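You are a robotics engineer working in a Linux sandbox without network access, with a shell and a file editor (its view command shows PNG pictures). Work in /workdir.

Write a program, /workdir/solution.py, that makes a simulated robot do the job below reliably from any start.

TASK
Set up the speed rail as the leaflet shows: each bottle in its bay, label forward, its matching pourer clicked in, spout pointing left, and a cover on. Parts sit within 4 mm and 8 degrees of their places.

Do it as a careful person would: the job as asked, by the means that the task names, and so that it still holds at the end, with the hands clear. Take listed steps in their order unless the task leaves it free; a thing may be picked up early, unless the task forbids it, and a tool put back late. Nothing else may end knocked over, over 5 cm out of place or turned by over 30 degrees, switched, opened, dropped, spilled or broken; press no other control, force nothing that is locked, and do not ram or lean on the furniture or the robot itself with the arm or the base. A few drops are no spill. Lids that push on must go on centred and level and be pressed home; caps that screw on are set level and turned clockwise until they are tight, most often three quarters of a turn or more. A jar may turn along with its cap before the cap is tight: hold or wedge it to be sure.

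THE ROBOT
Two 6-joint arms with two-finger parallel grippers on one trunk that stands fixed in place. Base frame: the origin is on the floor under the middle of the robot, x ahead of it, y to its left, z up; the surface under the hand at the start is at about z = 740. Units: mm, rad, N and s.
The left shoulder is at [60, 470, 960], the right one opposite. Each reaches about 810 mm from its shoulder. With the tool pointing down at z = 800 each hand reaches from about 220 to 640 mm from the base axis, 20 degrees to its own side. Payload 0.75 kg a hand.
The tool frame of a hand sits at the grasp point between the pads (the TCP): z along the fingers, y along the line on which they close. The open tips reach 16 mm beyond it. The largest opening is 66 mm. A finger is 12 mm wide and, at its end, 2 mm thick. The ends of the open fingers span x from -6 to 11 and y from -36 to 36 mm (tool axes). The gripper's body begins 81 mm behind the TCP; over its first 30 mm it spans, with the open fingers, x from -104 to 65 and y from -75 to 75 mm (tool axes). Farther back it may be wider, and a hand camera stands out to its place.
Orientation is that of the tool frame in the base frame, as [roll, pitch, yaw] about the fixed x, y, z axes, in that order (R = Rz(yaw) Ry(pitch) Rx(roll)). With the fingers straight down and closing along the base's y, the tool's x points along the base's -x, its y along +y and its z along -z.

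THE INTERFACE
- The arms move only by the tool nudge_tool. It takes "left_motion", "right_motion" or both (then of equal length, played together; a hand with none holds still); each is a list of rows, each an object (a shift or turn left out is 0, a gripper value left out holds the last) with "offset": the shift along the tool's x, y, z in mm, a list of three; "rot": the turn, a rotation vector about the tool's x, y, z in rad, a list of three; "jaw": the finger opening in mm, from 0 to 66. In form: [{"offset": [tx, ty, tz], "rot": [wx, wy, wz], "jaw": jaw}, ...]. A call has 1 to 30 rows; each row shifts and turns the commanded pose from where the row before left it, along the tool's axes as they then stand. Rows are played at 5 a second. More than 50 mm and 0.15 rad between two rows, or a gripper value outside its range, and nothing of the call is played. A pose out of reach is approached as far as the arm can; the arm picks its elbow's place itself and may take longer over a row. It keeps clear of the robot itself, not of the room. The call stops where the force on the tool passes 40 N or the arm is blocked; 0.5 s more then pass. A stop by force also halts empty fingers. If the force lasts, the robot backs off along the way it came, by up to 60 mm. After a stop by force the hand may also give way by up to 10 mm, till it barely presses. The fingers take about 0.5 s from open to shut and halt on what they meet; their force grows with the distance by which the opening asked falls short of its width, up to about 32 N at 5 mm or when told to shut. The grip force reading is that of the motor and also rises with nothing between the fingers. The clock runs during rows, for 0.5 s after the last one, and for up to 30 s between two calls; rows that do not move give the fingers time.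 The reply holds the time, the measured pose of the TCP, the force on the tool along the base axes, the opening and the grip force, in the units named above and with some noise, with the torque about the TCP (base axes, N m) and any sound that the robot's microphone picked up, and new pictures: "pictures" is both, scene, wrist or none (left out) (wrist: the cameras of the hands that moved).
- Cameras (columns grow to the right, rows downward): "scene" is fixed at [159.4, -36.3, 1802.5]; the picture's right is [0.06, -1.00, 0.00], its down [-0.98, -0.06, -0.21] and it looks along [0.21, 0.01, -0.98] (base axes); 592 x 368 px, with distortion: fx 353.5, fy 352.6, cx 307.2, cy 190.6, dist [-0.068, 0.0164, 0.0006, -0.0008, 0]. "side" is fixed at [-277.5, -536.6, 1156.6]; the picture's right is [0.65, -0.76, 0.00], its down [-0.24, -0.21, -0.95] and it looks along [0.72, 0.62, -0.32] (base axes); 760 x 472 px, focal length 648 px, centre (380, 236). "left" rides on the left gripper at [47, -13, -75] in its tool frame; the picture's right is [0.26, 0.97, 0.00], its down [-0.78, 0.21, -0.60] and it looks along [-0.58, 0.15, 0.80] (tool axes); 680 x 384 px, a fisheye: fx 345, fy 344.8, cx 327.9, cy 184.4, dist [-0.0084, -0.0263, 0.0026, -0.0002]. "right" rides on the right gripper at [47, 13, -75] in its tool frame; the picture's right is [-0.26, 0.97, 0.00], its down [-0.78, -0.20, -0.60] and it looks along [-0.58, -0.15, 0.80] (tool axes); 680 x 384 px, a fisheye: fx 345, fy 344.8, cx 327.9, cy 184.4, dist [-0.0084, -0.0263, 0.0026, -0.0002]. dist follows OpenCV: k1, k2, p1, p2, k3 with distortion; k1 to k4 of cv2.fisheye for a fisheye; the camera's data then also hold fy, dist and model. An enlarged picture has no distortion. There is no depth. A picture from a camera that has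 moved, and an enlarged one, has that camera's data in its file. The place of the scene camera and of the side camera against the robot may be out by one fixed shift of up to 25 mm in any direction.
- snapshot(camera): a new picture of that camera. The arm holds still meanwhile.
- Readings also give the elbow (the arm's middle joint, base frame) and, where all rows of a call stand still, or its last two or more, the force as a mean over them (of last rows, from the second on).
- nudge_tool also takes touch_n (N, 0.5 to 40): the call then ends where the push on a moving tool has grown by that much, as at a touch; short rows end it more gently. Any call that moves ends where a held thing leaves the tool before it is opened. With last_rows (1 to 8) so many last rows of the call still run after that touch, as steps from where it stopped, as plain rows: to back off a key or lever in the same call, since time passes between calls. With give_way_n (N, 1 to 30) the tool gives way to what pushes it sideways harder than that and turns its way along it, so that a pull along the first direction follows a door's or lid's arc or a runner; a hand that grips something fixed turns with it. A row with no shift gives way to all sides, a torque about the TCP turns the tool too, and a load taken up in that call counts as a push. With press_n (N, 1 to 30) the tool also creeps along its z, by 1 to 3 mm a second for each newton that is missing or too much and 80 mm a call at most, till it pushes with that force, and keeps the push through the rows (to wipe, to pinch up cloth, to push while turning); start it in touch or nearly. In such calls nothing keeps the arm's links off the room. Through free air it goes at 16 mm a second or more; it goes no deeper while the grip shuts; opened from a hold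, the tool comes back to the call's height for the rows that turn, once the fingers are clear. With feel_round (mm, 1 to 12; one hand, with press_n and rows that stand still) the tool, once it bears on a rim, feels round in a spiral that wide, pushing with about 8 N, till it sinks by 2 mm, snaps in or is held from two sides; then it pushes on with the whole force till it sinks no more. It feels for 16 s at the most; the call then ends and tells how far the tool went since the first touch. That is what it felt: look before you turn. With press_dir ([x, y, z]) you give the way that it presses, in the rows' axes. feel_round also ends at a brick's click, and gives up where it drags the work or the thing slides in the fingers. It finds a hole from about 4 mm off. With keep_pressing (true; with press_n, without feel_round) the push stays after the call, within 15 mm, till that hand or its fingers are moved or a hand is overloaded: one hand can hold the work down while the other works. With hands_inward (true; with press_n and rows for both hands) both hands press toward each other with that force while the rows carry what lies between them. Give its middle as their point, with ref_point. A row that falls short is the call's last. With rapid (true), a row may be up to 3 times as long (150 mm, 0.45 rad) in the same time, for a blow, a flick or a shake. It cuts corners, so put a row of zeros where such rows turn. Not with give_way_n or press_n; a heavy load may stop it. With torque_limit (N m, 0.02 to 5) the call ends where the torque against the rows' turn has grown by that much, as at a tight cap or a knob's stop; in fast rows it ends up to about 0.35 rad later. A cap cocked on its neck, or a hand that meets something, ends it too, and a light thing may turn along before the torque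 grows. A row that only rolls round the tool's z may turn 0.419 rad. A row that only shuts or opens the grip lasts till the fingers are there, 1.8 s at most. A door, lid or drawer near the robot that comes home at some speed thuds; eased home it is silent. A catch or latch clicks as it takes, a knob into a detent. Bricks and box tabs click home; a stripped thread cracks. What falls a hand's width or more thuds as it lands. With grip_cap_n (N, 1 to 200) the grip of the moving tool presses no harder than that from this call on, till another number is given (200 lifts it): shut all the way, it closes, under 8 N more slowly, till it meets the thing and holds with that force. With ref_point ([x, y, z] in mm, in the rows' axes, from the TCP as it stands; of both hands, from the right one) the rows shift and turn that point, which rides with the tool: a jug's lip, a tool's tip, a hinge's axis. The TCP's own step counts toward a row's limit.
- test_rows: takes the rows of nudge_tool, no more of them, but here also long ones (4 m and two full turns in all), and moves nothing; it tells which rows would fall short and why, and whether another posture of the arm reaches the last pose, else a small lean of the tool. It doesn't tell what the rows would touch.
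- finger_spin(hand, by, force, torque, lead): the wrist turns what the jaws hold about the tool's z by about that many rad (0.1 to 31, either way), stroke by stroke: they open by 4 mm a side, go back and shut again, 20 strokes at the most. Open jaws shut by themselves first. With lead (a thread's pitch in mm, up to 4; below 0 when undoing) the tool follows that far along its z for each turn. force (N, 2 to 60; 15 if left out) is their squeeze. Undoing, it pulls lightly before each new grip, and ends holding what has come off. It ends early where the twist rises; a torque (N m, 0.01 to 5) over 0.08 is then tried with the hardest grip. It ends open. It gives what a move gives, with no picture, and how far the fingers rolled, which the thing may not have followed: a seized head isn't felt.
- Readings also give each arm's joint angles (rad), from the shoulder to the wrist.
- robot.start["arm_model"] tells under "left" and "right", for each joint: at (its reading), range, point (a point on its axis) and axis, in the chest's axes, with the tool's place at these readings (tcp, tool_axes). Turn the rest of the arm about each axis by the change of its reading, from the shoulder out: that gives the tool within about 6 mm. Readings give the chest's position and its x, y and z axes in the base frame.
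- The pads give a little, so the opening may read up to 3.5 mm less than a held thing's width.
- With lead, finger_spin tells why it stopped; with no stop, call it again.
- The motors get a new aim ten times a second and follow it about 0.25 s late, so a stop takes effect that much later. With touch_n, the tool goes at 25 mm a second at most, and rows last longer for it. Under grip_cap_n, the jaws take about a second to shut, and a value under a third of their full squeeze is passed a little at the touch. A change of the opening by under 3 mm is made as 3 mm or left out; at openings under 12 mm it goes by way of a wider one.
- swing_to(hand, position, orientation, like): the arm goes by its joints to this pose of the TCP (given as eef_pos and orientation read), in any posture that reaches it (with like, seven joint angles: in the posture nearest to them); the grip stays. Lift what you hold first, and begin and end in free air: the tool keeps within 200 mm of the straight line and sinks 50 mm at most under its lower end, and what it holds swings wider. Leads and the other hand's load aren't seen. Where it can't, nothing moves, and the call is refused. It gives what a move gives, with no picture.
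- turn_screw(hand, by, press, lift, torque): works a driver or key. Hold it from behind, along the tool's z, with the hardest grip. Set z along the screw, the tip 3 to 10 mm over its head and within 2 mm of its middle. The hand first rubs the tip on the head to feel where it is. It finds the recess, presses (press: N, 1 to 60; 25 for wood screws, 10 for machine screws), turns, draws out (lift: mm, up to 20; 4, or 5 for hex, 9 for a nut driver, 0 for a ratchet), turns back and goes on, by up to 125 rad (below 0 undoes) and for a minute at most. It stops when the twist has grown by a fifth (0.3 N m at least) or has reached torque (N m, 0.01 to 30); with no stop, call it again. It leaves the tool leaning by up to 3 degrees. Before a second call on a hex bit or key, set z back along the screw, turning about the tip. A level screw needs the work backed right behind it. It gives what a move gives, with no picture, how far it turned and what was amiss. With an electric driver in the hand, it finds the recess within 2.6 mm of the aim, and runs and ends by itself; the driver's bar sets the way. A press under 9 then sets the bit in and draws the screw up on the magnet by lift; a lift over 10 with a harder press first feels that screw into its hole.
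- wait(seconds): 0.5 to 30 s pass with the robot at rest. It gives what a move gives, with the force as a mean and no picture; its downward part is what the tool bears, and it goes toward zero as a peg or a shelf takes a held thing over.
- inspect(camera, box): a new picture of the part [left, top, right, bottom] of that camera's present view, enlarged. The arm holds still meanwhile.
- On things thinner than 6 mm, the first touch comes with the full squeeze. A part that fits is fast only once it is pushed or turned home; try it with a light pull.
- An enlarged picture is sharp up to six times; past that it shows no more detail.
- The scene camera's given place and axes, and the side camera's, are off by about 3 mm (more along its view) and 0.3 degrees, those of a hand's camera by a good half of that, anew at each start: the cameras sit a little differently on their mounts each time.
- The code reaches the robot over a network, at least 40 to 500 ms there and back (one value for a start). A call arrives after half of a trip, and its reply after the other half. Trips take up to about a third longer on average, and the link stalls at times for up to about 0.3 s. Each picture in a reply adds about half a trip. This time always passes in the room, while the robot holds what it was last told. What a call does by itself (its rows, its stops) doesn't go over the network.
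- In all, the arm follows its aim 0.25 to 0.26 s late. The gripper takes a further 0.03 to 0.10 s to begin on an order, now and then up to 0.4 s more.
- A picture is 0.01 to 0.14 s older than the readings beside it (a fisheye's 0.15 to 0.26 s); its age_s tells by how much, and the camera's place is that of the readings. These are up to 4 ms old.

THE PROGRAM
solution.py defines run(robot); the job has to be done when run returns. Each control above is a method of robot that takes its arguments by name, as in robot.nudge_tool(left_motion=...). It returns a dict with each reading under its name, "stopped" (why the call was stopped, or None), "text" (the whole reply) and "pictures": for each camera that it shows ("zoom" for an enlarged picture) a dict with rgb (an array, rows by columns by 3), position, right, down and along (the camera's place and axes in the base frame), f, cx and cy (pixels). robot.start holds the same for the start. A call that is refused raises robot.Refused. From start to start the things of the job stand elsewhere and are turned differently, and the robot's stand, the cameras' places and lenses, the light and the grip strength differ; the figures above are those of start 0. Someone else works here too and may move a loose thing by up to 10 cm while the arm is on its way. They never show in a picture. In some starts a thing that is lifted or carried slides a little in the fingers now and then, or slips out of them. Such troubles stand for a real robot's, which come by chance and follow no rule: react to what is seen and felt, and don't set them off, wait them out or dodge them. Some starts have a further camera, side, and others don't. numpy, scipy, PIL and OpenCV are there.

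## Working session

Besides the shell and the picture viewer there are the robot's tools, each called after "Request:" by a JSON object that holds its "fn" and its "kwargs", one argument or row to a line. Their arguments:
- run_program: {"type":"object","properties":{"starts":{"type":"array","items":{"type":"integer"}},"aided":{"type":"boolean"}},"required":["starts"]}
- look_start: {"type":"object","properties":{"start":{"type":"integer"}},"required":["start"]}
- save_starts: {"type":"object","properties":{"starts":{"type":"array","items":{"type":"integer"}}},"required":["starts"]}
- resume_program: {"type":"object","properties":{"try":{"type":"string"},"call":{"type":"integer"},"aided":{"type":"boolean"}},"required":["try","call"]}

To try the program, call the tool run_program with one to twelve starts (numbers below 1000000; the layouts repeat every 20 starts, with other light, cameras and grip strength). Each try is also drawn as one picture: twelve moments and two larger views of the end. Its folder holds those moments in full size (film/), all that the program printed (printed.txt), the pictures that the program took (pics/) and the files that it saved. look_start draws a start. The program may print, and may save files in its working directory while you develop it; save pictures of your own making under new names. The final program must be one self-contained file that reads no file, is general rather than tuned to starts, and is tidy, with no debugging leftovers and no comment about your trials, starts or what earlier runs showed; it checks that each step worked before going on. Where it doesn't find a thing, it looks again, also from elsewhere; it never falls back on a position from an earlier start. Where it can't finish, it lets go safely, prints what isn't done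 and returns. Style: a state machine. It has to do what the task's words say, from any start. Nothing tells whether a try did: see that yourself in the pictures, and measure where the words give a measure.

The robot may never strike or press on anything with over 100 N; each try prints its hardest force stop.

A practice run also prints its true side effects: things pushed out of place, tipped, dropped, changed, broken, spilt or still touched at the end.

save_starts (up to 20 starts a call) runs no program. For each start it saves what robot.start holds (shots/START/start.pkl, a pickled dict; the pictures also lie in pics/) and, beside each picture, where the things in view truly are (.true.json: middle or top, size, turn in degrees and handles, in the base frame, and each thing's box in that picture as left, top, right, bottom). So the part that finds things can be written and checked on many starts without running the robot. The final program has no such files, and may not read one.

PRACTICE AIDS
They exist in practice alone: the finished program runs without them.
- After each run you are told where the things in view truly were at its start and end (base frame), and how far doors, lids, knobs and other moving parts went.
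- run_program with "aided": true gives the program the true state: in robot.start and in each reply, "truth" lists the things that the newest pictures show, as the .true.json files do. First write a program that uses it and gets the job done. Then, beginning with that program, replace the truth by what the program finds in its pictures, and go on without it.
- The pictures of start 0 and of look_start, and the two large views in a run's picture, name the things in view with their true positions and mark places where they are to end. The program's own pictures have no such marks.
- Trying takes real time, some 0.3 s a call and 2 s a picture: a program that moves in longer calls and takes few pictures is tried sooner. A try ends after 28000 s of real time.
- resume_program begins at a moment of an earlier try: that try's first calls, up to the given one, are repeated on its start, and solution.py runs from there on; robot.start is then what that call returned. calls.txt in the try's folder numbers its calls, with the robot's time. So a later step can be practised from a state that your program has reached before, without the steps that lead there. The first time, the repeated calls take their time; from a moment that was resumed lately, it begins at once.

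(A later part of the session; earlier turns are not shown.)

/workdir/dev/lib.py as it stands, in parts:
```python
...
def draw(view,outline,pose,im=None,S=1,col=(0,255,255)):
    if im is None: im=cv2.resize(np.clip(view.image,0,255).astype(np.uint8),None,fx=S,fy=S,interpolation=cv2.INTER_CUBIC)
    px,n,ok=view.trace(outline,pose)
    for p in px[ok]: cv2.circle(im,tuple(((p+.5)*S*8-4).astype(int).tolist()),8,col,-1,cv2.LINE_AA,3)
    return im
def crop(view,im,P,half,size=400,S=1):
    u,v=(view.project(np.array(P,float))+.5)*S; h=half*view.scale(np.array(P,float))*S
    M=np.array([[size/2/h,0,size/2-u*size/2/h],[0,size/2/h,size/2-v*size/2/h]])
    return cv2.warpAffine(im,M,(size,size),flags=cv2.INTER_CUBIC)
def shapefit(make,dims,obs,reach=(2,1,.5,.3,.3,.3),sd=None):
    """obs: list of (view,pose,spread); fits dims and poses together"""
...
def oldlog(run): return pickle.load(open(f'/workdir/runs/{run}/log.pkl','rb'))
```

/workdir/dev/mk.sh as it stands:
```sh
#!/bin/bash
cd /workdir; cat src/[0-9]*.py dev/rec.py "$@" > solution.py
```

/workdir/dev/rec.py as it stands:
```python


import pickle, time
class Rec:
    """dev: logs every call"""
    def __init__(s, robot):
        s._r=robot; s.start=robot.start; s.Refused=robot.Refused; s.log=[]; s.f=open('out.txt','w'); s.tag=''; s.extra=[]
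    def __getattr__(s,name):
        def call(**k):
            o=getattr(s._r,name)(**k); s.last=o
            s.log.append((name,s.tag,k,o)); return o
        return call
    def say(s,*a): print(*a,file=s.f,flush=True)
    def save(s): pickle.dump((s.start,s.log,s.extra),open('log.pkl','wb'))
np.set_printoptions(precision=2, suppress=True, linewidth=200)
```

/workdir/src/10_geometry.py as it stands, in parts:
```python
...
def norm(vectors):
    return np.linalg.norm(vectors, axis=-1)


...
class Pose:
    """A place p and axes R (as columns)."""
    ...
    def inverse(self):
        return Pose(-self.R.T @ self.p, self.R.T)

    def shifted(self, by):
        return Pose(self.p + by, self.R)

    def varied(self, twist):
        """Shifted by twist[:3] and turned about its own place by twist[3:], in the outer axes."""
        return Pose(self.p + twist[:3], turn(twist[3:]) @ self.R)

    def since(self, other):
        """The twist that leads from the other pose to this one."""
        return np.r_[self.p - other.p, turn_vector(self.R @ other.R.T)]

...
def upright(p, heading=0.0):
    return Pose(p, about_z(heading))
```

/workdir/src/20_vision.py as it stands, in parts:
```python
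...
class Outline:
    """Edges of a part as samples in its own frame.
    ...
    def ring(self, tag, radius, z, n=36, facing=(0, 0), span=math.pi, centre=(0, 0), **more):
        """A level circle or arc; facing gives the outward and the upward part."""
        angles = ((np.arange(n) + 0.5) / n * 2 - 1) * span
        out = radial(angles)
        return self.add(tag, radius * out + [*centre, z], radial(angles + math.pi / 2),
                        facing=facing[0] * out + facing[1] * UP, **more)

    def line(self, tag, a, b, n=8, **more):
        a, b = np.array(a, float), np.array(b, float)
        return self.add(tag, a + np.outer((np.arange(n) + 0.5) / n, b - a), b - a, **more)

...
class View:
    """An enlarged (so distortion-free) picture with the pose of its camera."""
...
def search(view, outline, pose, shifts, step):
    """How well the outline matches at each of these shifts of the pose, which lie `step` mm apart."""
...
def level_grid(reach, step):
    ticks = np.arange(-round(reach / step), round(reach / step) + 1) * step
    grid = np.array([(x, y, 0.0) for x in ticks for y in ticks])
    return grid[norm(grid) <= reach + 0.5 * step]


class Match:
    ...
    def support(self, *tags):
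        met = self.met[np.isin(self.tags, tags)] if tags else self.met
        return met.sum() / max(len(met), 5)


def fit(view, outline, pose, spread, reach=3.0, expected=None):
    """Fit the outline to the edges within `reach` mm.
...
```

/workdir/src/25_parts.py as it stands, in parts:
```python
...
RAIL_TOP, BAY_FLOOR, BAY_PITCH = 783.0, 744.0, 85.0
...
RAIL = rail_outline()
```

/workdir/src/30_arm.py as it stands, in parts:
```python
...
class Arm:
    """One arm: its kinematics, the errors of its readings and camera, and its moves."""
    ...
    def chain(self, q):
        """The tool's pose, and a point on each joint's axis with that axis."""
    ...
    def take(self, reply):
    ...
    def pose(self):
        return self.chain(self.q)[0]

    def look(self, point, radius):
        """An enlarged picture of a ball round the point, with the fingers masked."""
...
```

Request:
{"fn": "run_program", "kwargs": {
  "starts": [0,4,5],
  "aided": true
}}

```text
start 0: the program crashed; ended at 18 s after 10 calls; force stops 0; side effects: none; picture: runs/013_start0/film.png
truly, at the start (base frame, mm): gin batch bottle middle [605.0, -235.0, 820.0], turned -22.0 degrees; dust cover middle [318.0, 90.0, 771.0], turned 146.0 degrees; rum batch bottle middle [412.0, 362.0, 820.0], turned 23.0 degrees; dust cover middle [365.0, 7.0, 771.0], turned 121.0 degrees; lime batch bottle middle [356.0, -255.0, 820.0], turned -109.0 degrees; dust cover middle [250.0, -121.0, 771.0], turned 132.0 degrees; syrup batch bottle middle [514.0, 360.0, 820.0], turned -89.0 degrees; dust cover middle [228.0, -62.0, 771.0], turned -92.0 degrees; berry batch bottle middle [285.0, 402.0, 820.0], turned 71.0 degrees; dust cover middle [271.0, -252.0, 771.0], turned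 -16.0 degrees; blue pourer middle [220.0, 125.0, 789.0], turned -60.0 degrees; red pourer middle [221.0, 21.0, 789.0], turned -140.0 degrees; green pourer middle [219.0, 229.0, 789.0], turned -15.0 degrees; yellow pourer middle [220.0, 177.0, 789.0], turned -90.0 degrees; purple pourer middle [220.0, 73.0, 789.0], turned -110.0 degrees; pourer block middle [220.0, 125.0, 756.0], turned -90.0 degrees
truly, at the end (base frame, mm): gin batch bottle middle [605.0, -235.0, 820.0], turned -22.0 degrees; dust cover middle [318.0, 90.0, 771.0], turned 146.0 degrees; rum batch bottle middle [412.0, 362.0, 820.0], turned 23.0 degrees; dust cover middle [365.0, 7.0, 771.0], turned 121.0 degrees; lime batch bottle middle [356.0, -255.0, 820.0], turned -109.0 degrees; dust cover middle [250.0, -121.0, 771.0], turned 132.0 degrees; syrup batch bottle middle [514.0, 360.0, 820.0], turned -89.0 degrees; dust cover middle [228.0, -62.0, 771.0], turned -92.0 degrees; berry batch bottle middle [285.0, 402.0, 820.0], turned 71.0 degrees; dust cover middle [271.0, -252.0, 771.0], turned -16.0 degrees; blue pourer middle [220.0, 125.0, 789.0], turned -60.0 degrees; red pourer middle [221.0, 21.0, 789.0], turned -140.0 degrees; green pourer middle [219.0, 229.0, 789.0], turned -15.0 degrees; yellow pourer middle [220.0, 177.0, 789.0], turned -90.0 degrees; purple pourer middle [220.0, 73.0, 789.0], turned -110.0 degrees; pourer block middle [220.0, 125.0, 756.0], turned -90.0 degrees
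Traceback (most recent call last):
  File "solution.py", line 576, in run
    a.glide(goal,35); a.rest(); robot.tag='rail'; v=a.look(P,300); robot.extra.append((a.name,a.q_read,len(robot.log)-1,a.opening)); robot.tag=''
                                                    ~~~~~~^^^^^^^
  File "solution.py", line 464, in look
    view.mask(self.pose(finger), 1.5 * view.scale(self.pose.p))
    ~~~~~~~~~^^^^^^^^^^^^^^^^^^^^^^^^^^^^^^^^^^^^^^^^^^^^^^^^^^
  File "solution.py", line 171, in mask
    cv2.polylines(self.free, [hull], True, 0, 2 * margin)
    ~~~~~~~~~~~~~^^^^^^^^^^^^^^^^^^^^^^^^^^^^^^^^^^^^^^^^
cv2.error: OpenCV(4.12.0) :-1: error: (-5:Bad argument) in function 'polylines'
> Overload resolution failed:
>  - Argument 'thickness' is required to be an integer
>  - Argument 'thickness' is required to be an integer

start 4: the program crashed; ended at 18 s after 10 calls; force stops 0; side effects: none; picture: runs/013_start4/film.png
truly, at the start (base frame, mm): gin batch bottle middle [610.0, -226.0, 820.0], turned -145.0 degrees; dust cover middle [436.0, 47.0, 771.0], turned 86.0 degrees; rum batch bottle middle [461.0, 434.0, 820.0], turned 100.0 degrees; dust cover middle [397.0, -52.0, 771.0], turned -167.0 degrees; lime batch bottle middle [445.0, -242.0, 820.0], turned 157.0 degrees; dust cover middle [309.0, 5.0, 771.0], turned 89.0 degrees; syrup batch bottle middle [622.0, 440.0, 820.0], turned 167.0 degrees; dust cover middle [490.0, -171.0, 771.0], turned 99.0 degrees; berry batch bottle middle [365.0, 423.0, 820.0], turned 14.0 degrees; dust cover middle [400.0, -116.0, 771.0], turned 117.0 degrees; blue pourer middle [351.0, 197.0, 789.0], turned -55.0 degrees; red pourer middle [360.0, 93.0, 789.0], turned -135.0 degrees; green pourer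 middle [341.0, 300.0, 789.0], turned -10.0 degrees; yellow pourer middle [346.0, 249.0, 789.0], turned -85.0 degrees; purple pourer middle [356.0, 145.0, 789.0], turned -105.0 degrees; pourer block middle [351.0, 197.0, 756.0], turned -85.0 degrees
truly, at the end (base frame, mm): gin batch bottle middle [610.0, -226.0, 820.0], turned -145.0 degrees; dust cover middle [436.0, 47.0, 771.0], turned 86.0 degrees; rum batch bottle middle [461.0, 434.0, 820.0], turned 100.0 degrees; dust cover middle [397.0, -52.0, 771.0], turned -167.0 degrees; lime batch bottle middle [445.0, -242.0, 820.0], turned 157.0 degrees; dust cover middle [309.0, 5.0, 771.0], turned 89.0 degrees; syrup batch bottle middle [622.0, 440.0, 820.0], turned 167.0 degrees; dust cover middle [490.0, -171.0, 771.0], turned 99.0 degrees; berry batch bottle middle [365.0, 423.0, 820.0], turned 14.0 degrees; dust cover middle [400.0, -116.0, 771.0], turned 117.0 degrees; blue pourer middle [351.0, 197.0, 789.0], turned -55.0 degrees; red pourer middle [360.0, 93.0, 789.0], turned -135.0 degrees; green pourer middle [341.0, 300.0, 789.0], turned -10.0 degrees; yellow pourer middle [346.0, 249.0, 789.0], turned -85.0 degrees; purple pourer middle [356.0, 145.0, 789.0], turned -105.0 degrees; pourer block middle [351.0, 197.0, 756.0], turned -85.0 degrees
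Traceback (most recent call last):
  File "solution.py", line 576, in run
    a.glide(goal,35); a.rest(); robot.tag='rail'; v=a.look(P,300); robot.extra.append((a.name,a.q_read,len(robot.log)-1,a.opening)); robot.tag=''
                                                    ~~~~~~^^^^^^^
  File "solution.py", line 464, in look
    view.mask(self.pose(finger), 1.5 * view.scale(self.pose.p))
    ~~~~~~~~~^^^^^^^^^^^^^^^^^^^^^^^^^^^^^^^^^^^^^^^^^^^^^^^^^^
  File "solution.py", line 171, in mask
    cv2.polylines(self.free, [hull], True, 0, 2 * margin)
    ~~~~~~~~~~~~~^^^^^^^^^^^^^^^^^^^^^^^^^^^^^^^^^^^^^^^^
cv2.error: OpenCV(4.12.0) :-1: error: (-5:Bad argument) in function 'polylines'
> Overload resolution failed:
>  - Argument 'thickness' is required to be an integer
>  - Argument 'thickness' is required to be an integer

start 5: the program crashed; ended at 18 s after 10 calls; force stops 0; side effects: none; picture: runs/013_start5/film.png
truly, at the start (base frame, mm): gin batch bottle middle [596.0, -290.0, 820.0], turned 33.0 degrees; dust cover middle [266.0, 21.0, 771.0], turned 95.0 degrees; rum batch bottle middle [475.0, 316.0, 820.0], turned 130.0 degrees; dust cover middle [278.0, -60.0, 771.0], turned -104.0 degrees; lime batch bottle middle [481.0, -308.0, 820.0], turned 155.0 degrees; dust cover middle [395.0, -251.0, 771.0], turned 89.0 degrees; syrup batch bottle middle [635.0, 265.0, 820.0], turned -121.0 degrees; dust cover middle [306.0, -173.0, 771.0], turned 62.0 degrees; berry batch bottle middle [276.0, 344.0, 820.0], turned 103.0 degrees; dust cover middle [400.0, -347.0, 771.0], turned 18.0 degrees; blue pourer middle [392.0, 9.0, 789.0], turned -66.0 degrees; red pourer middle [382.0, -94.0, 789.0], turned -146.0 degrees; green pourer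 middle [403.0, 113.0, 789.0], turned -21.0 degrees; yellow pourer middle [398.0, 61.0, 789.0], turned -96.0 degrees; purple pourer middle [387.0, -42.0, 789.0], turned -116.0 degrees; pourer block middle [392.0, 9.0, 756.0], turned -96.0 degrees
truly, at the end (base frame, mm): gin batch bottle middle [596.0, -290.0, 820.0], turned 33.0 degrees; dust cover middle [266.0, 21.0, 771.0], turned 95.0 degrees; rum batch bottle middle [475.0, 316.0, 820.0], turned 130.0 degrees; dust cover middle [278.0, -60.0, 771.0], turned -104.0 degrees; lime batch bottle middle [481.0, -308.0, 820.0], turned 155.0 degrees; dust cover middle [395.0, -251.0, 771.0], turned 89.0 degrees; syrup batch bottle middle [635.0, 265.0, 820.0], turned -121.0 degrees; dust cover middle [306.0, -173.0, 771.0], turned 62.0 degrees; berry batch bottle middle [276.0, 344.0, 820.0], turned 103.0 degrees; dust cover middle [400.0, -347.0, 771.0], turned 18.0 degrees; blue pourer middle [392.0, 9.0, 789.0], turned -66.0 degrees; red pourer middle [382.0, -94.0, 789.0], turned -146.0 degrees; green pourer middle [403.0, 113.0, 789.0], turned -21.0 degrees; yellow pourer middle [398.0, 61.0, 789.0], turned -96.0 degrees; purple pourer middle [387.0, -42.0, 789.0], turned -116.0 degrees; pourer block middle [392.0, 9.0, 756.0], turned -96.0 degrees
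Traceback (most recent call last):
  File "solution.py", line 576, in run
    a.glide(goal,35); a.rest(); robot.tag='rail'; v=a.look(P,300); robot.extra.append((a.name,a.q_read,len(robot.log)-1,a.opening)); robot.tag=''
                                                    ~~~~~~^^^^^^^
  File "solution.py", line 464, in look
    view.mask(self.pose(finger), 1.5 * view.scale(self.pose.p))
    ~~~~~~~~~^^^^^^^^^^^^^^^^^^^^^^^^^^^^^^^^^^^^^^^^^^^^^^^^^^
  File "solution.py", line 171, in mask
    cv2.polylines(self.free, [hull], True, 0, 2 * margin)
    ~~~~~~~~~~~~~^^^^^^^^^^^^^^^^^^^^^^^^^^^^^^^^^^^^^^^^
cv2.error: OpenCV(4.12.0) :-1: error: (-5:Bad argument) in function 'polylines'
> Overload resolution failed:
>  - Argument 'thickness' is required to be an integer
>  - Argument 'thickness' is required to be an integer
```

```bash
cd /workdir; sed -i 's/True, 0, 2 \* margin)/True, 0, round(2 * margin))/' src/20_vision.py; dev/mk.sh dev/e11.py; cat runs/013_start0/out.txt
```

```text
[ 1.56  2.44 -4.38 -0.02  0.   -0.  ]
[ 1.08 -1.21 -3.76  0.01  0.01  0.  ]
rail [450.79  47.89 785.32] 0.345125995982777 0.8649401117432811
left 130 0 0 [386.12 160.91 987.57] 0.76
```

Request:
{"fn": "run_program", "kwargs": {
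  "starts": [0,4,5],
  "aided": true
}}

```text
start 0: the program ran to its end; ended at 89 s after 60 calls; force stops 0; side effects: none; picture: runs/014_start0/film.png
truly, at the start (base frame, mm): gin batch bottle middle [605.0, -235.0, 820.0], turned -22.0 degrees; dust cover middle [318.0, 90.0, 771.0], turned 146.0 degrees; rum batch bottle middle [412.0, 362.0, 820.0], turned 23.0 degrees; dust cover middle [365.0, 7.0, 771.0], turned 121.0 degrees; lime batch bottle middle [356.0, -255.0, 820.0], turned -109.0 degrees; dust cover middle [250.0, -121.0, 771.0], turned 132.0 degrees; syrup batch bottle middle [514.0, 360.0, 820.0], turned -89.0 degrees; dust cover middle [228.0, -62.0, 771.0], turned -92.0 degrees; berry batch bottle middle [285.0, 402.0, 820.0], turned 71.0 degrees; dust cover middle [271.0, -252.0, 771.0], turned -16.0 degrees; blue pourer middle [220.0, 125.0, 789.0], turned -60.0 degrees; red pourer middle [221.0, 21.0, 789.0], turned -140.0 degrees; green pourer middle [219.0, 229.0, 789.0], turned -15.0 degrees; yellow pourer middle [220.0, 177.0, 789.0], turned -90.0 degrees; purple pourer middle [220.0, 73.0, 789.0], turned -110.0 degrees; pourer block middle [220.0, 125.0, 756.0], turned -90.0 degrees
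truly, at the end (base frame, mm): gin batch bottle middle [605.0, -235.0, 820.0], turned -22.0 degrees; dust cover middle [318.0, 90.0, 771.0], turned 146.0 degrees; rum batch bottle middle [412.0, 362.0, 820.0], turned 23.0 degrees; dust cover middle [365.0, 7.0, 771.0], turned 121.0 degrees; lime batch bottle middle [356.0, -255.0, 820.0], turned -109.0 degrees; dust cover middle [250.0, -121.0, 771.0], turned 132.0 degrees; syrup batch bottle middle [514.0, 360.0, 820.0], turned -89.0 degrees; dust cover middle [228.0, -62.0, 771.0], turned -92.0 degrees; berry batch bottle middle [285.0, 402.0, 820.0], turned 71.0 degrees; dust cover middle [271.0, -252.0, 771.0], turned -16.0 degrees; blue pourer middle [220.0, 125.0, 789.0], turned -60.0 degrees; red pourer middle [221.0, 21.0, 789.0], turned -140.0 degrees; green pourer middle [219.0, 229.0, 789.0], turned -15.0 degrees; yellow pourer middle [220.0, 177.0, 789.0], turned -90.0 degrees; purple pourer middle [220.0, 73.0, 789.0], turned -110.0 degrees; ice strainer middle [250.0, 650.0, 765.0], turned 90.0 degrees

start 4: the program ran to its end; ended at 71 s after 48 calls; force stops 0; side effects: none; picture: runs/014_start4/film.png
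truly, at the start (base frame, mm): gin batch bottle middle [610.0, -226.0, 820.0], turned -145.0 degrees; dust cover middle [436.0, 47.0, 771.0], turned 86.0 degrees; rum batch bottle middle [461.0, 434.0, 820.0], turned 100.0 degrees; dust cover middle [397.0, -52.0, 771.0], turned -167.0 degrees; lime batch bottle middle [445.0, -242.0, 820.0], turned 157.0 degrees; dust cover middle [309.0, 5.0, 771.0], turned 89.0 degrees; syrup batch bottle middle [622.0, 440.0, 820.0], turned 167.0 degrees; dust cover middle [490.0, -171.0, 771.0], turned 99.0 degrees; berry batch bottle middle [365.0, 423.0, 820.0], turned 14.0 degrees; dust cover middle [400.0, -116.0, 771.0], turned 117.0 degrees; blue pourer middle [351.0, 197.0, 789.0], turned -55.0 degrees; red pourer middle [360.0, 93.0, 789.0], turned -135.0 degrees; green pourer middle [341.0, 300.0, 789.0], turned -10.0 degrees; yellow pourer middle [346.0, 249.0, 789.0], turned -85.0 degrees; purple pourer middle [356.0, 145.0, 789.0], turned -105.0 degrees; pourer block middle [351.0, 197.0, 756.0], turned -85.0 degrees
truly, at the end (base frame, mm): gin batch bottle middle [610.0, -226.0, 820.0], turned -145.0 degrees; dust cover middle [436.0, 47.0, 771.0], turned 86.0 degrees; rum batch bottle middle [461.0, 434.0, 820.0], turned 100.0 degrees; dust cover middle [397.0, -52.0, 771.0], turned -167.0 degrees; lime batch bottle middle [445.0, -242.0, 820.0], turned 157.0 degrees; dust cover middle [309.0, 5.0, 771.0], turned 89.0 degrees; syrup batch bottle middle [622.0, 440.0, 820.0], turned 167.0 degrees; dust cover middle [490.0, -171.0, 771.0], turned 99.0 degrees; berry batch bottle middle [365.0, 423.0, 820.0], turned 14.0 degrees; dust cover middle [400.0, -116.0, 771.0], turned 117.0 degrees; blue pourer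 middle [351.0, 197.0, 789.0], turned -55.0 degrees; red pourer middle [360.0, 93.0, 789.0], turned -135.0 degrees; green pourer middle [341.0, 300.0, 789.0], turned -10.0 degrees; yellow pourer middle [346.0, 249.0, 789.0], turned -85.0 degrees; purple pourer middle [356.0, 145.0, 789.0], turned -105.0 degrees; ice strainer middle [350.0, 700.0, 765.0], turned 90.0 degrees

start 5: the program ran to its end; ended at 81 s after 54 calls; force stops 0; side effects: none; picture: runs/014_start5/film.png
truly, at the start (base frame, mm): gin batch bottle middle [596.0, -290.0, 820.0], turned 33.0 degrees; dust cover middle [266.0, 21.0, 771.0], turned 95.0 degrees; rum batch bottle middle [475.0, 316.0, 820.0], turned 130.0 degrees; dust cover middle [278.0, -60.0, 771.0], turned -104.0 degrees; lime batch bottle middle [481.0, -308.0, 820.0], turned 155.0 degrees; dust cover middle [395.0, -251.0, 771.0], turned 89.0 degrees; syrup batch bottle middle [635.0, 265.0, 820.0], turned -121.0 degrees; dust cover middle [306.0, -173.0, 771.0], turned 62.0 degrees; berry batch bottle middle [276.0, 344.0, 820.0], turned 103.0 degrees; dust cover middle [400.0, -347.0, 771.0], turned 18.0 degrees; blue pourer middle [392.0, 9.0, 789.0], turned -66.0 degrees; red pourer middle [382.0, -94.0, 789.0], turned -146.0 degrees; green pourer middle [403.0, 113.0, 789.0], turned -21.0 degrees; yellow pourer middle [398.0, 61.0, 789.0], turned -96.0 degrees; purple pourer middle [387.0, -42.0, 789.0], turned -116.0 degrees; pourer block middle [392.0, 9.0, 756.0], turned -96.0 degrees
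truly, at the end (base frame, mm): gin batch bottle middle [596.0, -290.0, 820.0], turned 33.0 degrees; dust cover middle [266.0, 21.0, 771.0], turned 95.0 degrees; rum batch bottle middle [475.0, 316.0, 820.0], turned 130.0 degrees; dust cover middle [278.0, -60.0, 771.0], turned -104.0 degrees; lime batch bottle middle [481.0, -308.0, 820.0], turned 155.0 degrees; dust cover middle [395.0, -251.0, 771.0], turned 89.0 degrees; syrup batch bottle middle [635.0, 265.0, 820.0], turned -121.0 degrees; dust cover middle [306.0, -173.0, 771.0], turned 62.0 degrees; berry batch bottle middle [276.0, 344.0, 820.0], turned 103.0 degrees; dust cover middle [400.0, -347.0, 771.0], turned 18.0 degrees; blue pourer middle [392.0, 9.0, 789.0], turned -66.0 degrees; red pourer middle [382.0, -94.0, 789.0], turned -146.0 degrees; green pourer middle [403.0, 113.0, 789.0], turned -21.0 degrees; yellow pourer middle [398.0, 61.0, 789.0], turned -96.0 degrees; purple pourer middle [387.0, -42.0, 789.0], turned -116.0 degrees; ice strainer middle [300.0, 600.0, 765.0], turned 90.0 degrees
```

```bash
cd /workdir; cat > src/35_calibration.py <<'E'


# --------------------------------------------------------------- calibration

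def best_places(scores, grid, count, apart):
    """Indices of the highest scores that lie well apart."""
    scores, chosen = scores.copy(), []
    for _ in range(count):
        chosen.append(int(scores.argmax()))
        scores[norm(grid - grid[chosen[-1]]) < apart] = -1
    return chosen


def find(view, outline, pose, reach, step, spread, turns=(0.0,), tries=3):
    """Search the picture within reach of the pose, fit at the likeliest places and keep the best."""
    grid = level_grid(reach, step)
    poses = [pose.varied([0, 0, 0, 0, 0, angle]) for angle in turns]
    scores = np.array([search(view, outline, each, grid, step) for each in poses])
    matches = [fit(view, outline, poses[scores[:, k].argmax()].shifted(grid[k]), spread, 1.5 * step)
               for k in best_places(scores.max(0), grid, tries, 2.5 * step)]
    return max(matches, key=lambda match: match.met.sum())


class Calibration:
    """Finds the joint offsets, the cameras' errors and the rail's place from pictures of the rail."""

    ARM_DOUBT = [0.012] * 3 + [0.07] * 3 + [1.8] * 3 + [0.003] * 3
    DOUBT = np.array([15, 15, 0.05] + [12] * 3 + [0.005] * 3 + 2 * ARM_DOUBT)
    LOOSE = [30, 30, 30, 0.08, 0.08, 0.08]

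    def __init__(self, arms, scene_view, rail):
        self.arms, self.first_rail = arms, upright([*rail.p[:2], RAIL_TOP], rail.heading)
        self.errors = np.zeros(len(self.DOUBT))   # rail, scene camera, each arm
        self.sightings = [(None, None, scene_view)]
        self.readings = [self.read(self.sightings[0], fit(scene_view, RAIL, rail, self.LOOSE))]
        self.solve()

    def rail(self, errors=None):
        x, y, angle = (self.errors if errors is None else errors)[:3]
        return self.first_rail.varied(np.array([x, y, 0, 0, 0, angle]))

    def scene_correction(self, errors=None):
        pivot = Pose(self.first_rail.p)
        return pivot.varied((self.errors if errors is None else errors)[3:9]) @ pivot.inverse()

    def share(self, arm, errors):
        return errors[9:21] if arm is self.arms[0] else errors[21:]

    def camera(self, sighting, errors):
        arm, q, view = sighting
        if arm is None:
            return self.scene_correction(errors) @ view.given
        return arm.camera(q, self.share(arm, errors)) @ (arm.chain(q)[0] @ arm.mount).inverse() @ view.given

    def read(self, sighting, match):
        """The camera as seen from the rail, with the weight that this measurement deserves."""
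        camera = sighting[2].camera
        seen = match.pose.inverse() @ camera
        lever = np.eye(6)
        lever[:3, 3:] = np.cross(np.eye(3), camera.p - match.pose.p).T
        axes = np.kron(np.eye(2), match.pose.R.T) @ lever
        doubt = axes @ np.linalg.inv(match.firmness + 1e-6 * np.eye(6)) @ axes.T
        return seen, np.linalg.inv(np.linalg.cholesky(doubt + np.diag([0.2] * 3 + [0.0006] * 3) ** 2))

    def misfits(self, errors):
        from_rail = self.rail(errors).inverse()
        return np.array([weight @ (from_rail @ self.camera(sighting, errors)).since(seen)
                         for sighting, (seen, weight) in zip(self.sightings, self.readings)])

    def solve(self):
        trust = np.ones(len(self.sightings))
        for _ in range(5):
            misfits = self.misfits(self.errors)
            slopes = np.array([((self.misfits(self.errors + 1e-4 * probe) - misfits) * trust[:, None]).ravel() / 1e-4
                               for probe in np.diag(self.DOUBT)]).T
            system = slopes.T @ slopes + np.eye(len(self.DOUBT))
            pull = slopes.T @ (misfits * trust[:, None]).ravel() + self.errors / self.DOUBT
            self.errors = self.errors - self.DOUBT * np.linalg.solve(system, pull)
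            trust = 1 / np.sqrt(1 + (norm(self.misfits(self.errors)) / 5) ** 2)
        for arm in self.arms:
            arm.errors = self.share(arm, self.errors).copy()

    def add(self, arm, view):
        """Take in a hand's picture of the rail, if the rail can be made out in it."""
        turns = np.radians([0] if self.count(arm) > 1 else [-6, -3, 0, 3, 6])
        match = find(view, RAIL, self.rail(), 35 if self.count(arm) else 70, 5, self.LOOSE, turns)
        if match.support("hole") > 0.5 and match.support() > 0.55 and match.met.sum() > 40:
            self.sightings.append((arm, arm.q_read, view))
            self.readings.append(self.read(self.sightings[-1], match))
            self.solve()
        return match

    def refine(self):
        for k, sighting in enumerate(self.sightings):
            sighting[2].camera = self.camera(sighting, self.errors)
            self.readings[k] = self.read(sighting, fit(sighting[2], RAIL, self.rail(), self.LOOSE, 1.5))
        self.solve()

    def count(self, arm):
        """How many of this arm's pictures agree with the result."""
        agree = norm(self.misfits(self.errors)) < 8
        return sum(ok for ok, sighting in zip(agree, self.sightings) if sighting[0] is arm)
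E
cat >> dev/lib.py <<'E'
class Stub:
    def __init__(s,start): s.start=start; s.next=None
    def inspect(s,**k): return s.next
E
cat > dev/t.py <<'E'
exec(open('/workdir/dev/lib.py').read())
import time
ims=[]; obs=[]
for s in (0,4,5):
    st,log,ex=oldlog(f'014_start{s}'); rb=Stub(st); arms=[Arm(rb,n) for n in ('left','right')]; t=time.time()
    v=View([o for n,t_,k,o in log if n=='inspect' and k['camera']=='scene'][1]['pictures']['zoom'])
    m=find(v,RAIL,upright([500,40,783]),150,6,[20,20,20,.006,.006,.05]); C=Calibration(arms,v,m.pose)
    for name,q,i,op in ex:
        a=arms[name=='right']; a.take(log[i-1][3]); rb.next=log[i][3]; v=a.look(C.rail().p,300); r0=C.rail(); m=C.add(a,v)
        print(name,m.pose.since(r0)*[1,1,1,57,57,57],round(m.support('hole'),2),round(m.support(),2),round(m.met.sum()),end=' | ')
        if s==5:
            im=draw(v,RAIL,m.pose); im[v.free==0]//=2; ims.append(cv2.resize(im,(400,400),interpolation=cv2.INTER_AREA))
    C.refine(); print(); print(s,'misfit',norm(C.misfits(C.errors)),time.time()-t)
    print(' rail',C.rail().p,np.degrees(C.rail().heading),'scene',C.errors[3:9]*[1,1,1,57.3,57.3,57.3])
    for a in arms: print(' ',a.errors*([57.3]*6+[1]*3+[57.3]*3))
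    for sg in C.sightings[1:]: sg[2].camera=C.camera(sg,C.errors); obs.append((sg[2],C.rail(),[.3,.3,.3,.001,.001,.001]))
grid(ims[:12],4,rgb=True)
def rail(L=215,W=40,r=31,P=85):
    o=Outline()
    for k in range(-2,3): o.ring('hole',r,0,28,centre=(0,P*k))
    c=[(W,-L,0),(W,L,0),(-W,L,0),(-W,-L,0)]
    for i in range(4): o.line('top',c[i],c[(i+1)%4],30 if i%2==0 else 8)
    return o
d,p,m=shapefit(rail,dict(L=215,W=40,r=31,P=85),obs,(.7,.5,.3)); print(d,m[:3])
E
python dev/t.py
```

```text
left [19.71  0.56 -3.91  0.75 -1.06  3.09] 0.78 0.82 89 | left [ 2.75 -0.59  0.52 -0.4   0.16 -0.09] 0.75 0.78 133 | left [ 0.34 -1.5  -1.84 -0.03 -0.41 -0.1 ] 0.63 0.66 122 | left [-0.71 -0.24  0.33 -0.02 -0.28 -0.07] 0.63 0.69 102 | left [-0.4  -0.15  0.54  0.79  0.26  0.68] 0.75 0.74 89 | left [ 0.05 -0.97  0.9   0.11  0.59  0.08] 0.78 0.81 116 | left [ 0.54 -0.11 -1.19  0.39 -0.15  0.15] 0.88 0.89 89 | left [-1.32 -0.09  0.41  0.22  0.34  0.11] 0.7 0.74 56 | left [-0.11 -0.34 -0.89 -0.15  0.3   0.02] 0.69 0.72 157 | right [  6.49 -13.01  -7.16  -2.11   0.59  -0.8 ] 0.69 0.74 88 | right [ 0.94  0.74 -1.1   0.   -0.03  0.09] 0.81 0.83 136 | right [ 0.27  0.84 -0.35 -0.01  0.08 -0.14] 0.74 0.81 138 | right [-1.53  0.1   2.62 -0.04  0.12 -0.11] 0.72 0.75 103 | right [ 0.46  0.4  -1.36 -0.42 -0.28 -0.1 ] 0.76 0.73 81 | right [ 1.02  1.82 -0.02 -0.35 -0.55 -0.23] 0.63 0.66 66 | right [ 0.2   1.09 -1.12  0.28  0.04 -0.09] 0.76 0.83 170 | 
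0 misfit [0.96 2.43 3.68 1.34 2.66 4.38 2.91 2.04 2.08 4.07 2.66 2.52 2.57 6.34 0.88 4.15 4.36] 5.776662826538086
 rail [462.79  42.88 783.  ] 0.5076642344822555 scene [11.9  -4.96 -2.2  -0.23 -0.11  0.38]
  [-0.92 -0.39 -0.08  1.2   0.7  -3.79 -1.74 -1.88  0.03  0.05  0.14  0.02]
  [-0.12  0.1  -0.45  1.39 -1.27 -1.44  0.65  0.79 -2.44 -0.01  0.06 -0.01]
left [-2.13 18.07 -6.86  0.72  1.61  0.77] 0.89 0.9 110 | left [-0.37  0.43 -0.88 -0.33  0.06 -0.3 ] 0.83 0.82 122 | left [-1.21 -1.01 -0.14 -0.04 -0.4  -0.05] 0.76 0.78 132 | left [-0.25 -1.35  1.65 -0.21 -0.24 -0.12] 0.74 0.78 107 | left [-0.29 -0.4   1.6   0.02  0.37  0.02] 0.8 0.81 107 | left [ 0.15 -0.68  0.57  0.21  0.8   0.21] 0.89 0.88 120 | left [ 0.34 -0.02 -1.98  0.44  0.31  0.14] 0.92 0.92 98 | left [-0.57 -0.41 -0.45 -0.24 -0.04 -0.41] 0.79 0.81 76 | left [ 0.2  -1.13 -1.77 -0.32  0.23  0.01] 0.76 0.77 156 | right [-27.91  13.74  12.66   5.01   2.88   3.13] 0.88 0.88 95 | right [-3.13  0.97  0.92 -0.24  0.54  0.02] 0.79 0.84 161 | right [-4.3   9.17  4.57  1.21 -0.46  1.19] 0.72 0.75 70 | 
4 misfit [1.33 2.77 4.34 1.68 3.64 4.62 4.85 2.56 2.76 5.39 6.02 4.59 2.54] 3.8004698753356934
 rail [562.89  83.45 783.  ] -0.4882839949271867 scene [-0.73  5.38 -2.33  0.26 -0.01 -0.7 ]
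  [ 0.59 -0.02 -0.28  0.29 -1.02 -0.92 -0.26 -0.81 -2.82 -0.3   0.03  0.01]
  [ 1.34  0.12  0.12 -5.09  0.6   3.82 -2.01  0.38 -1.04  0.51  0.06  0.  ]
left [ -1.8  -12.04  -9.32   1.88   0.47  -1.73] 0.89 0.89 101 | left [ 0.57 -1.19 -0.49 -0.02  0.22 -0.1 ] 0.88 0.85 107 | left [ 0.71  0.53  0.06  0.03 -0.09  0.08] 0.73 0.73 135 | left [-0.37 -0.05  0.68  0.21 -0.15  0.11] 0.68 0.71 104 | left [ 0.    0.21  0.29  0.36 -0.21  0.28] 0.74 0.78 103 | left [ 0.61 -0.8  -1.18  0.43 -0.35  0.09] 0.87 0.87 78 | left [-0.05  0.02  0.59  0.11 -0.03  0.12] 0.73 0.79 69 | left [ 0.13 -0.8  -0.88 -0.07  0.21  0.08] 0.72 0.75 166 | right [-9.03 -6.25 -4.18 -1.36  1.44  0.95] 0.82 0.84 101 | right [-2.03  0.14 -0.76 -0.12  0.31  0.16] 0.84 0.86 121 | right [ 0.37 -0.09 -0.11 -0.08  0.04 -0.22] 0.81 0.86 141 | right [ 0.04  0.62  0.41  0.04 -0.21  0.02] 0.8 0.84 110 | right [-0.98  1.59  0.47  0.17 -0.21  0.42] 0.8 0.76 83 | right [ 0.03  0.7  -0.58  0.21  0.09 -0.1 ] 0.81 0.86 172 | 
5 misfit [1.7  1.89 1.86 1.32 1.72 2.19 1.81 1.72 3.16 1.99 2.78 2.3  1.33 3.45 3.36] 4.769800424575806
 rail [516.3 -10.4 783. ] 0.09642266041270475 scene [  7.19 -20.27   2.33  -0.29  -0.21   0.02]
  [-0.52 -0.48 -0.04  1.2  -1.25  1.22  0.21 -0.24  0.23  0.07  0.07 -0.  ]
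  [-0.18 -0.04 -0.16  0.39 -1.69  0.74  1.12 -1.1   0.07  0.12 -0.04  0.01]
{'L': 215.16, 'W': 39.92, 'r': 30.72, 'P': 85.13} [{'hole': 0.74, 'top': 0.9}, {'hole': 0.79, 'top': 0.81}, {'hole': 0.72, 'top': 0.71}]
```

View /workdir/dev/a.png

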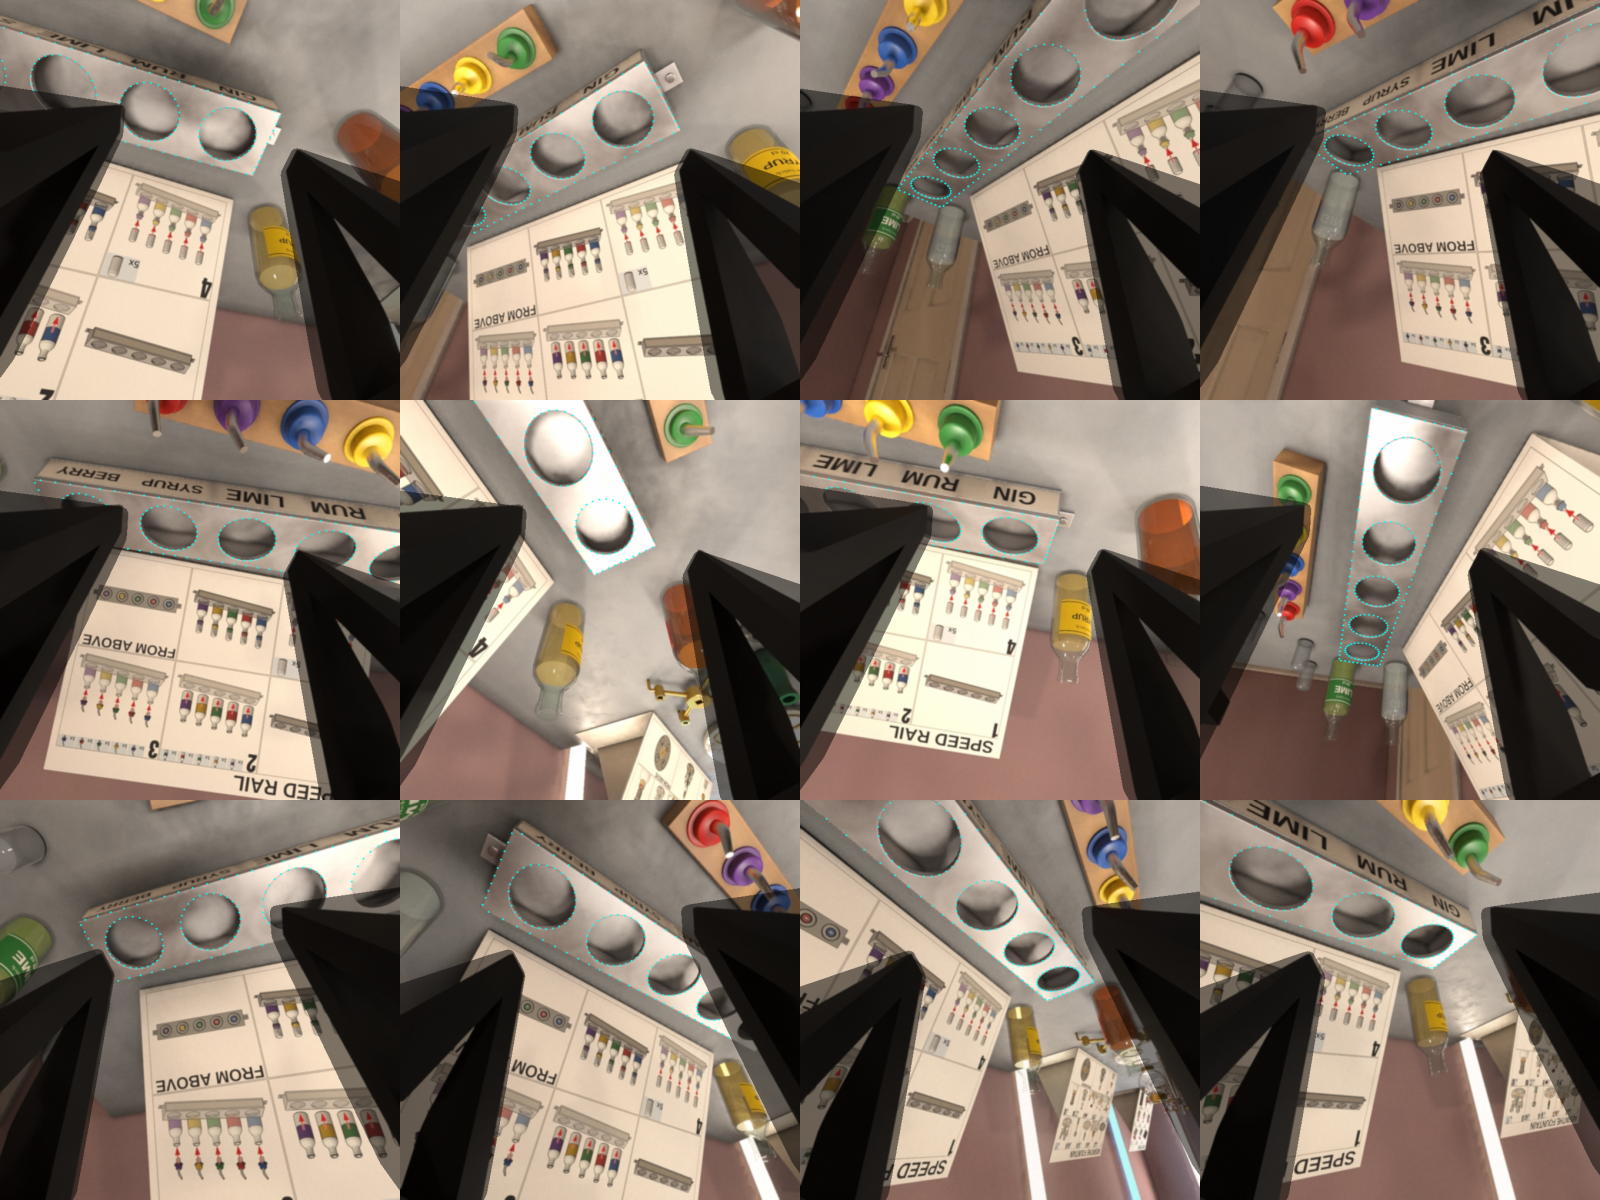

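```bash
cd /workdir; cat > dev/t.py <<'E'
exec(open('/workdir/dev/lib.py').read())
st,log=oldlog('008_start0')
V=[View(o['true']) for n,t,k,o in log if n=='inspect' and k['camera']=='left' and t=='stand']
ims=[]
for v in V[:1]:
    m=fit(v,RAIL,upright([463,43,783]),[5,5,5,.02,.02,.02],4); print(m.pose.p,m.support())
    im=draw(v,RAIL,m.pose,S=3)
    for P in ((0,-85,0),(0,-170,0)): ims.append(crop(v,im,m.pose(P),45,600,3))
st,log,ex=oldlog('014_start0'); 
for i in (1,):
    v=View(log[ex[i][2]][3]['pictures']['zoom']); m=find(v,RAIL,upright([463,43,783]),60,5,Calibration.LOOSE,np.radians([-6,-3,0,3,6])); im=draw(v,RAIL,m.pose,S=3)
    ims.append(crop(v,im,m.pose((0,185,0)),55,600,3))
grid(ims,3,rgb=True)
E
python dev/t.py
```

```text
[463.  43. 783.] 0.0
```

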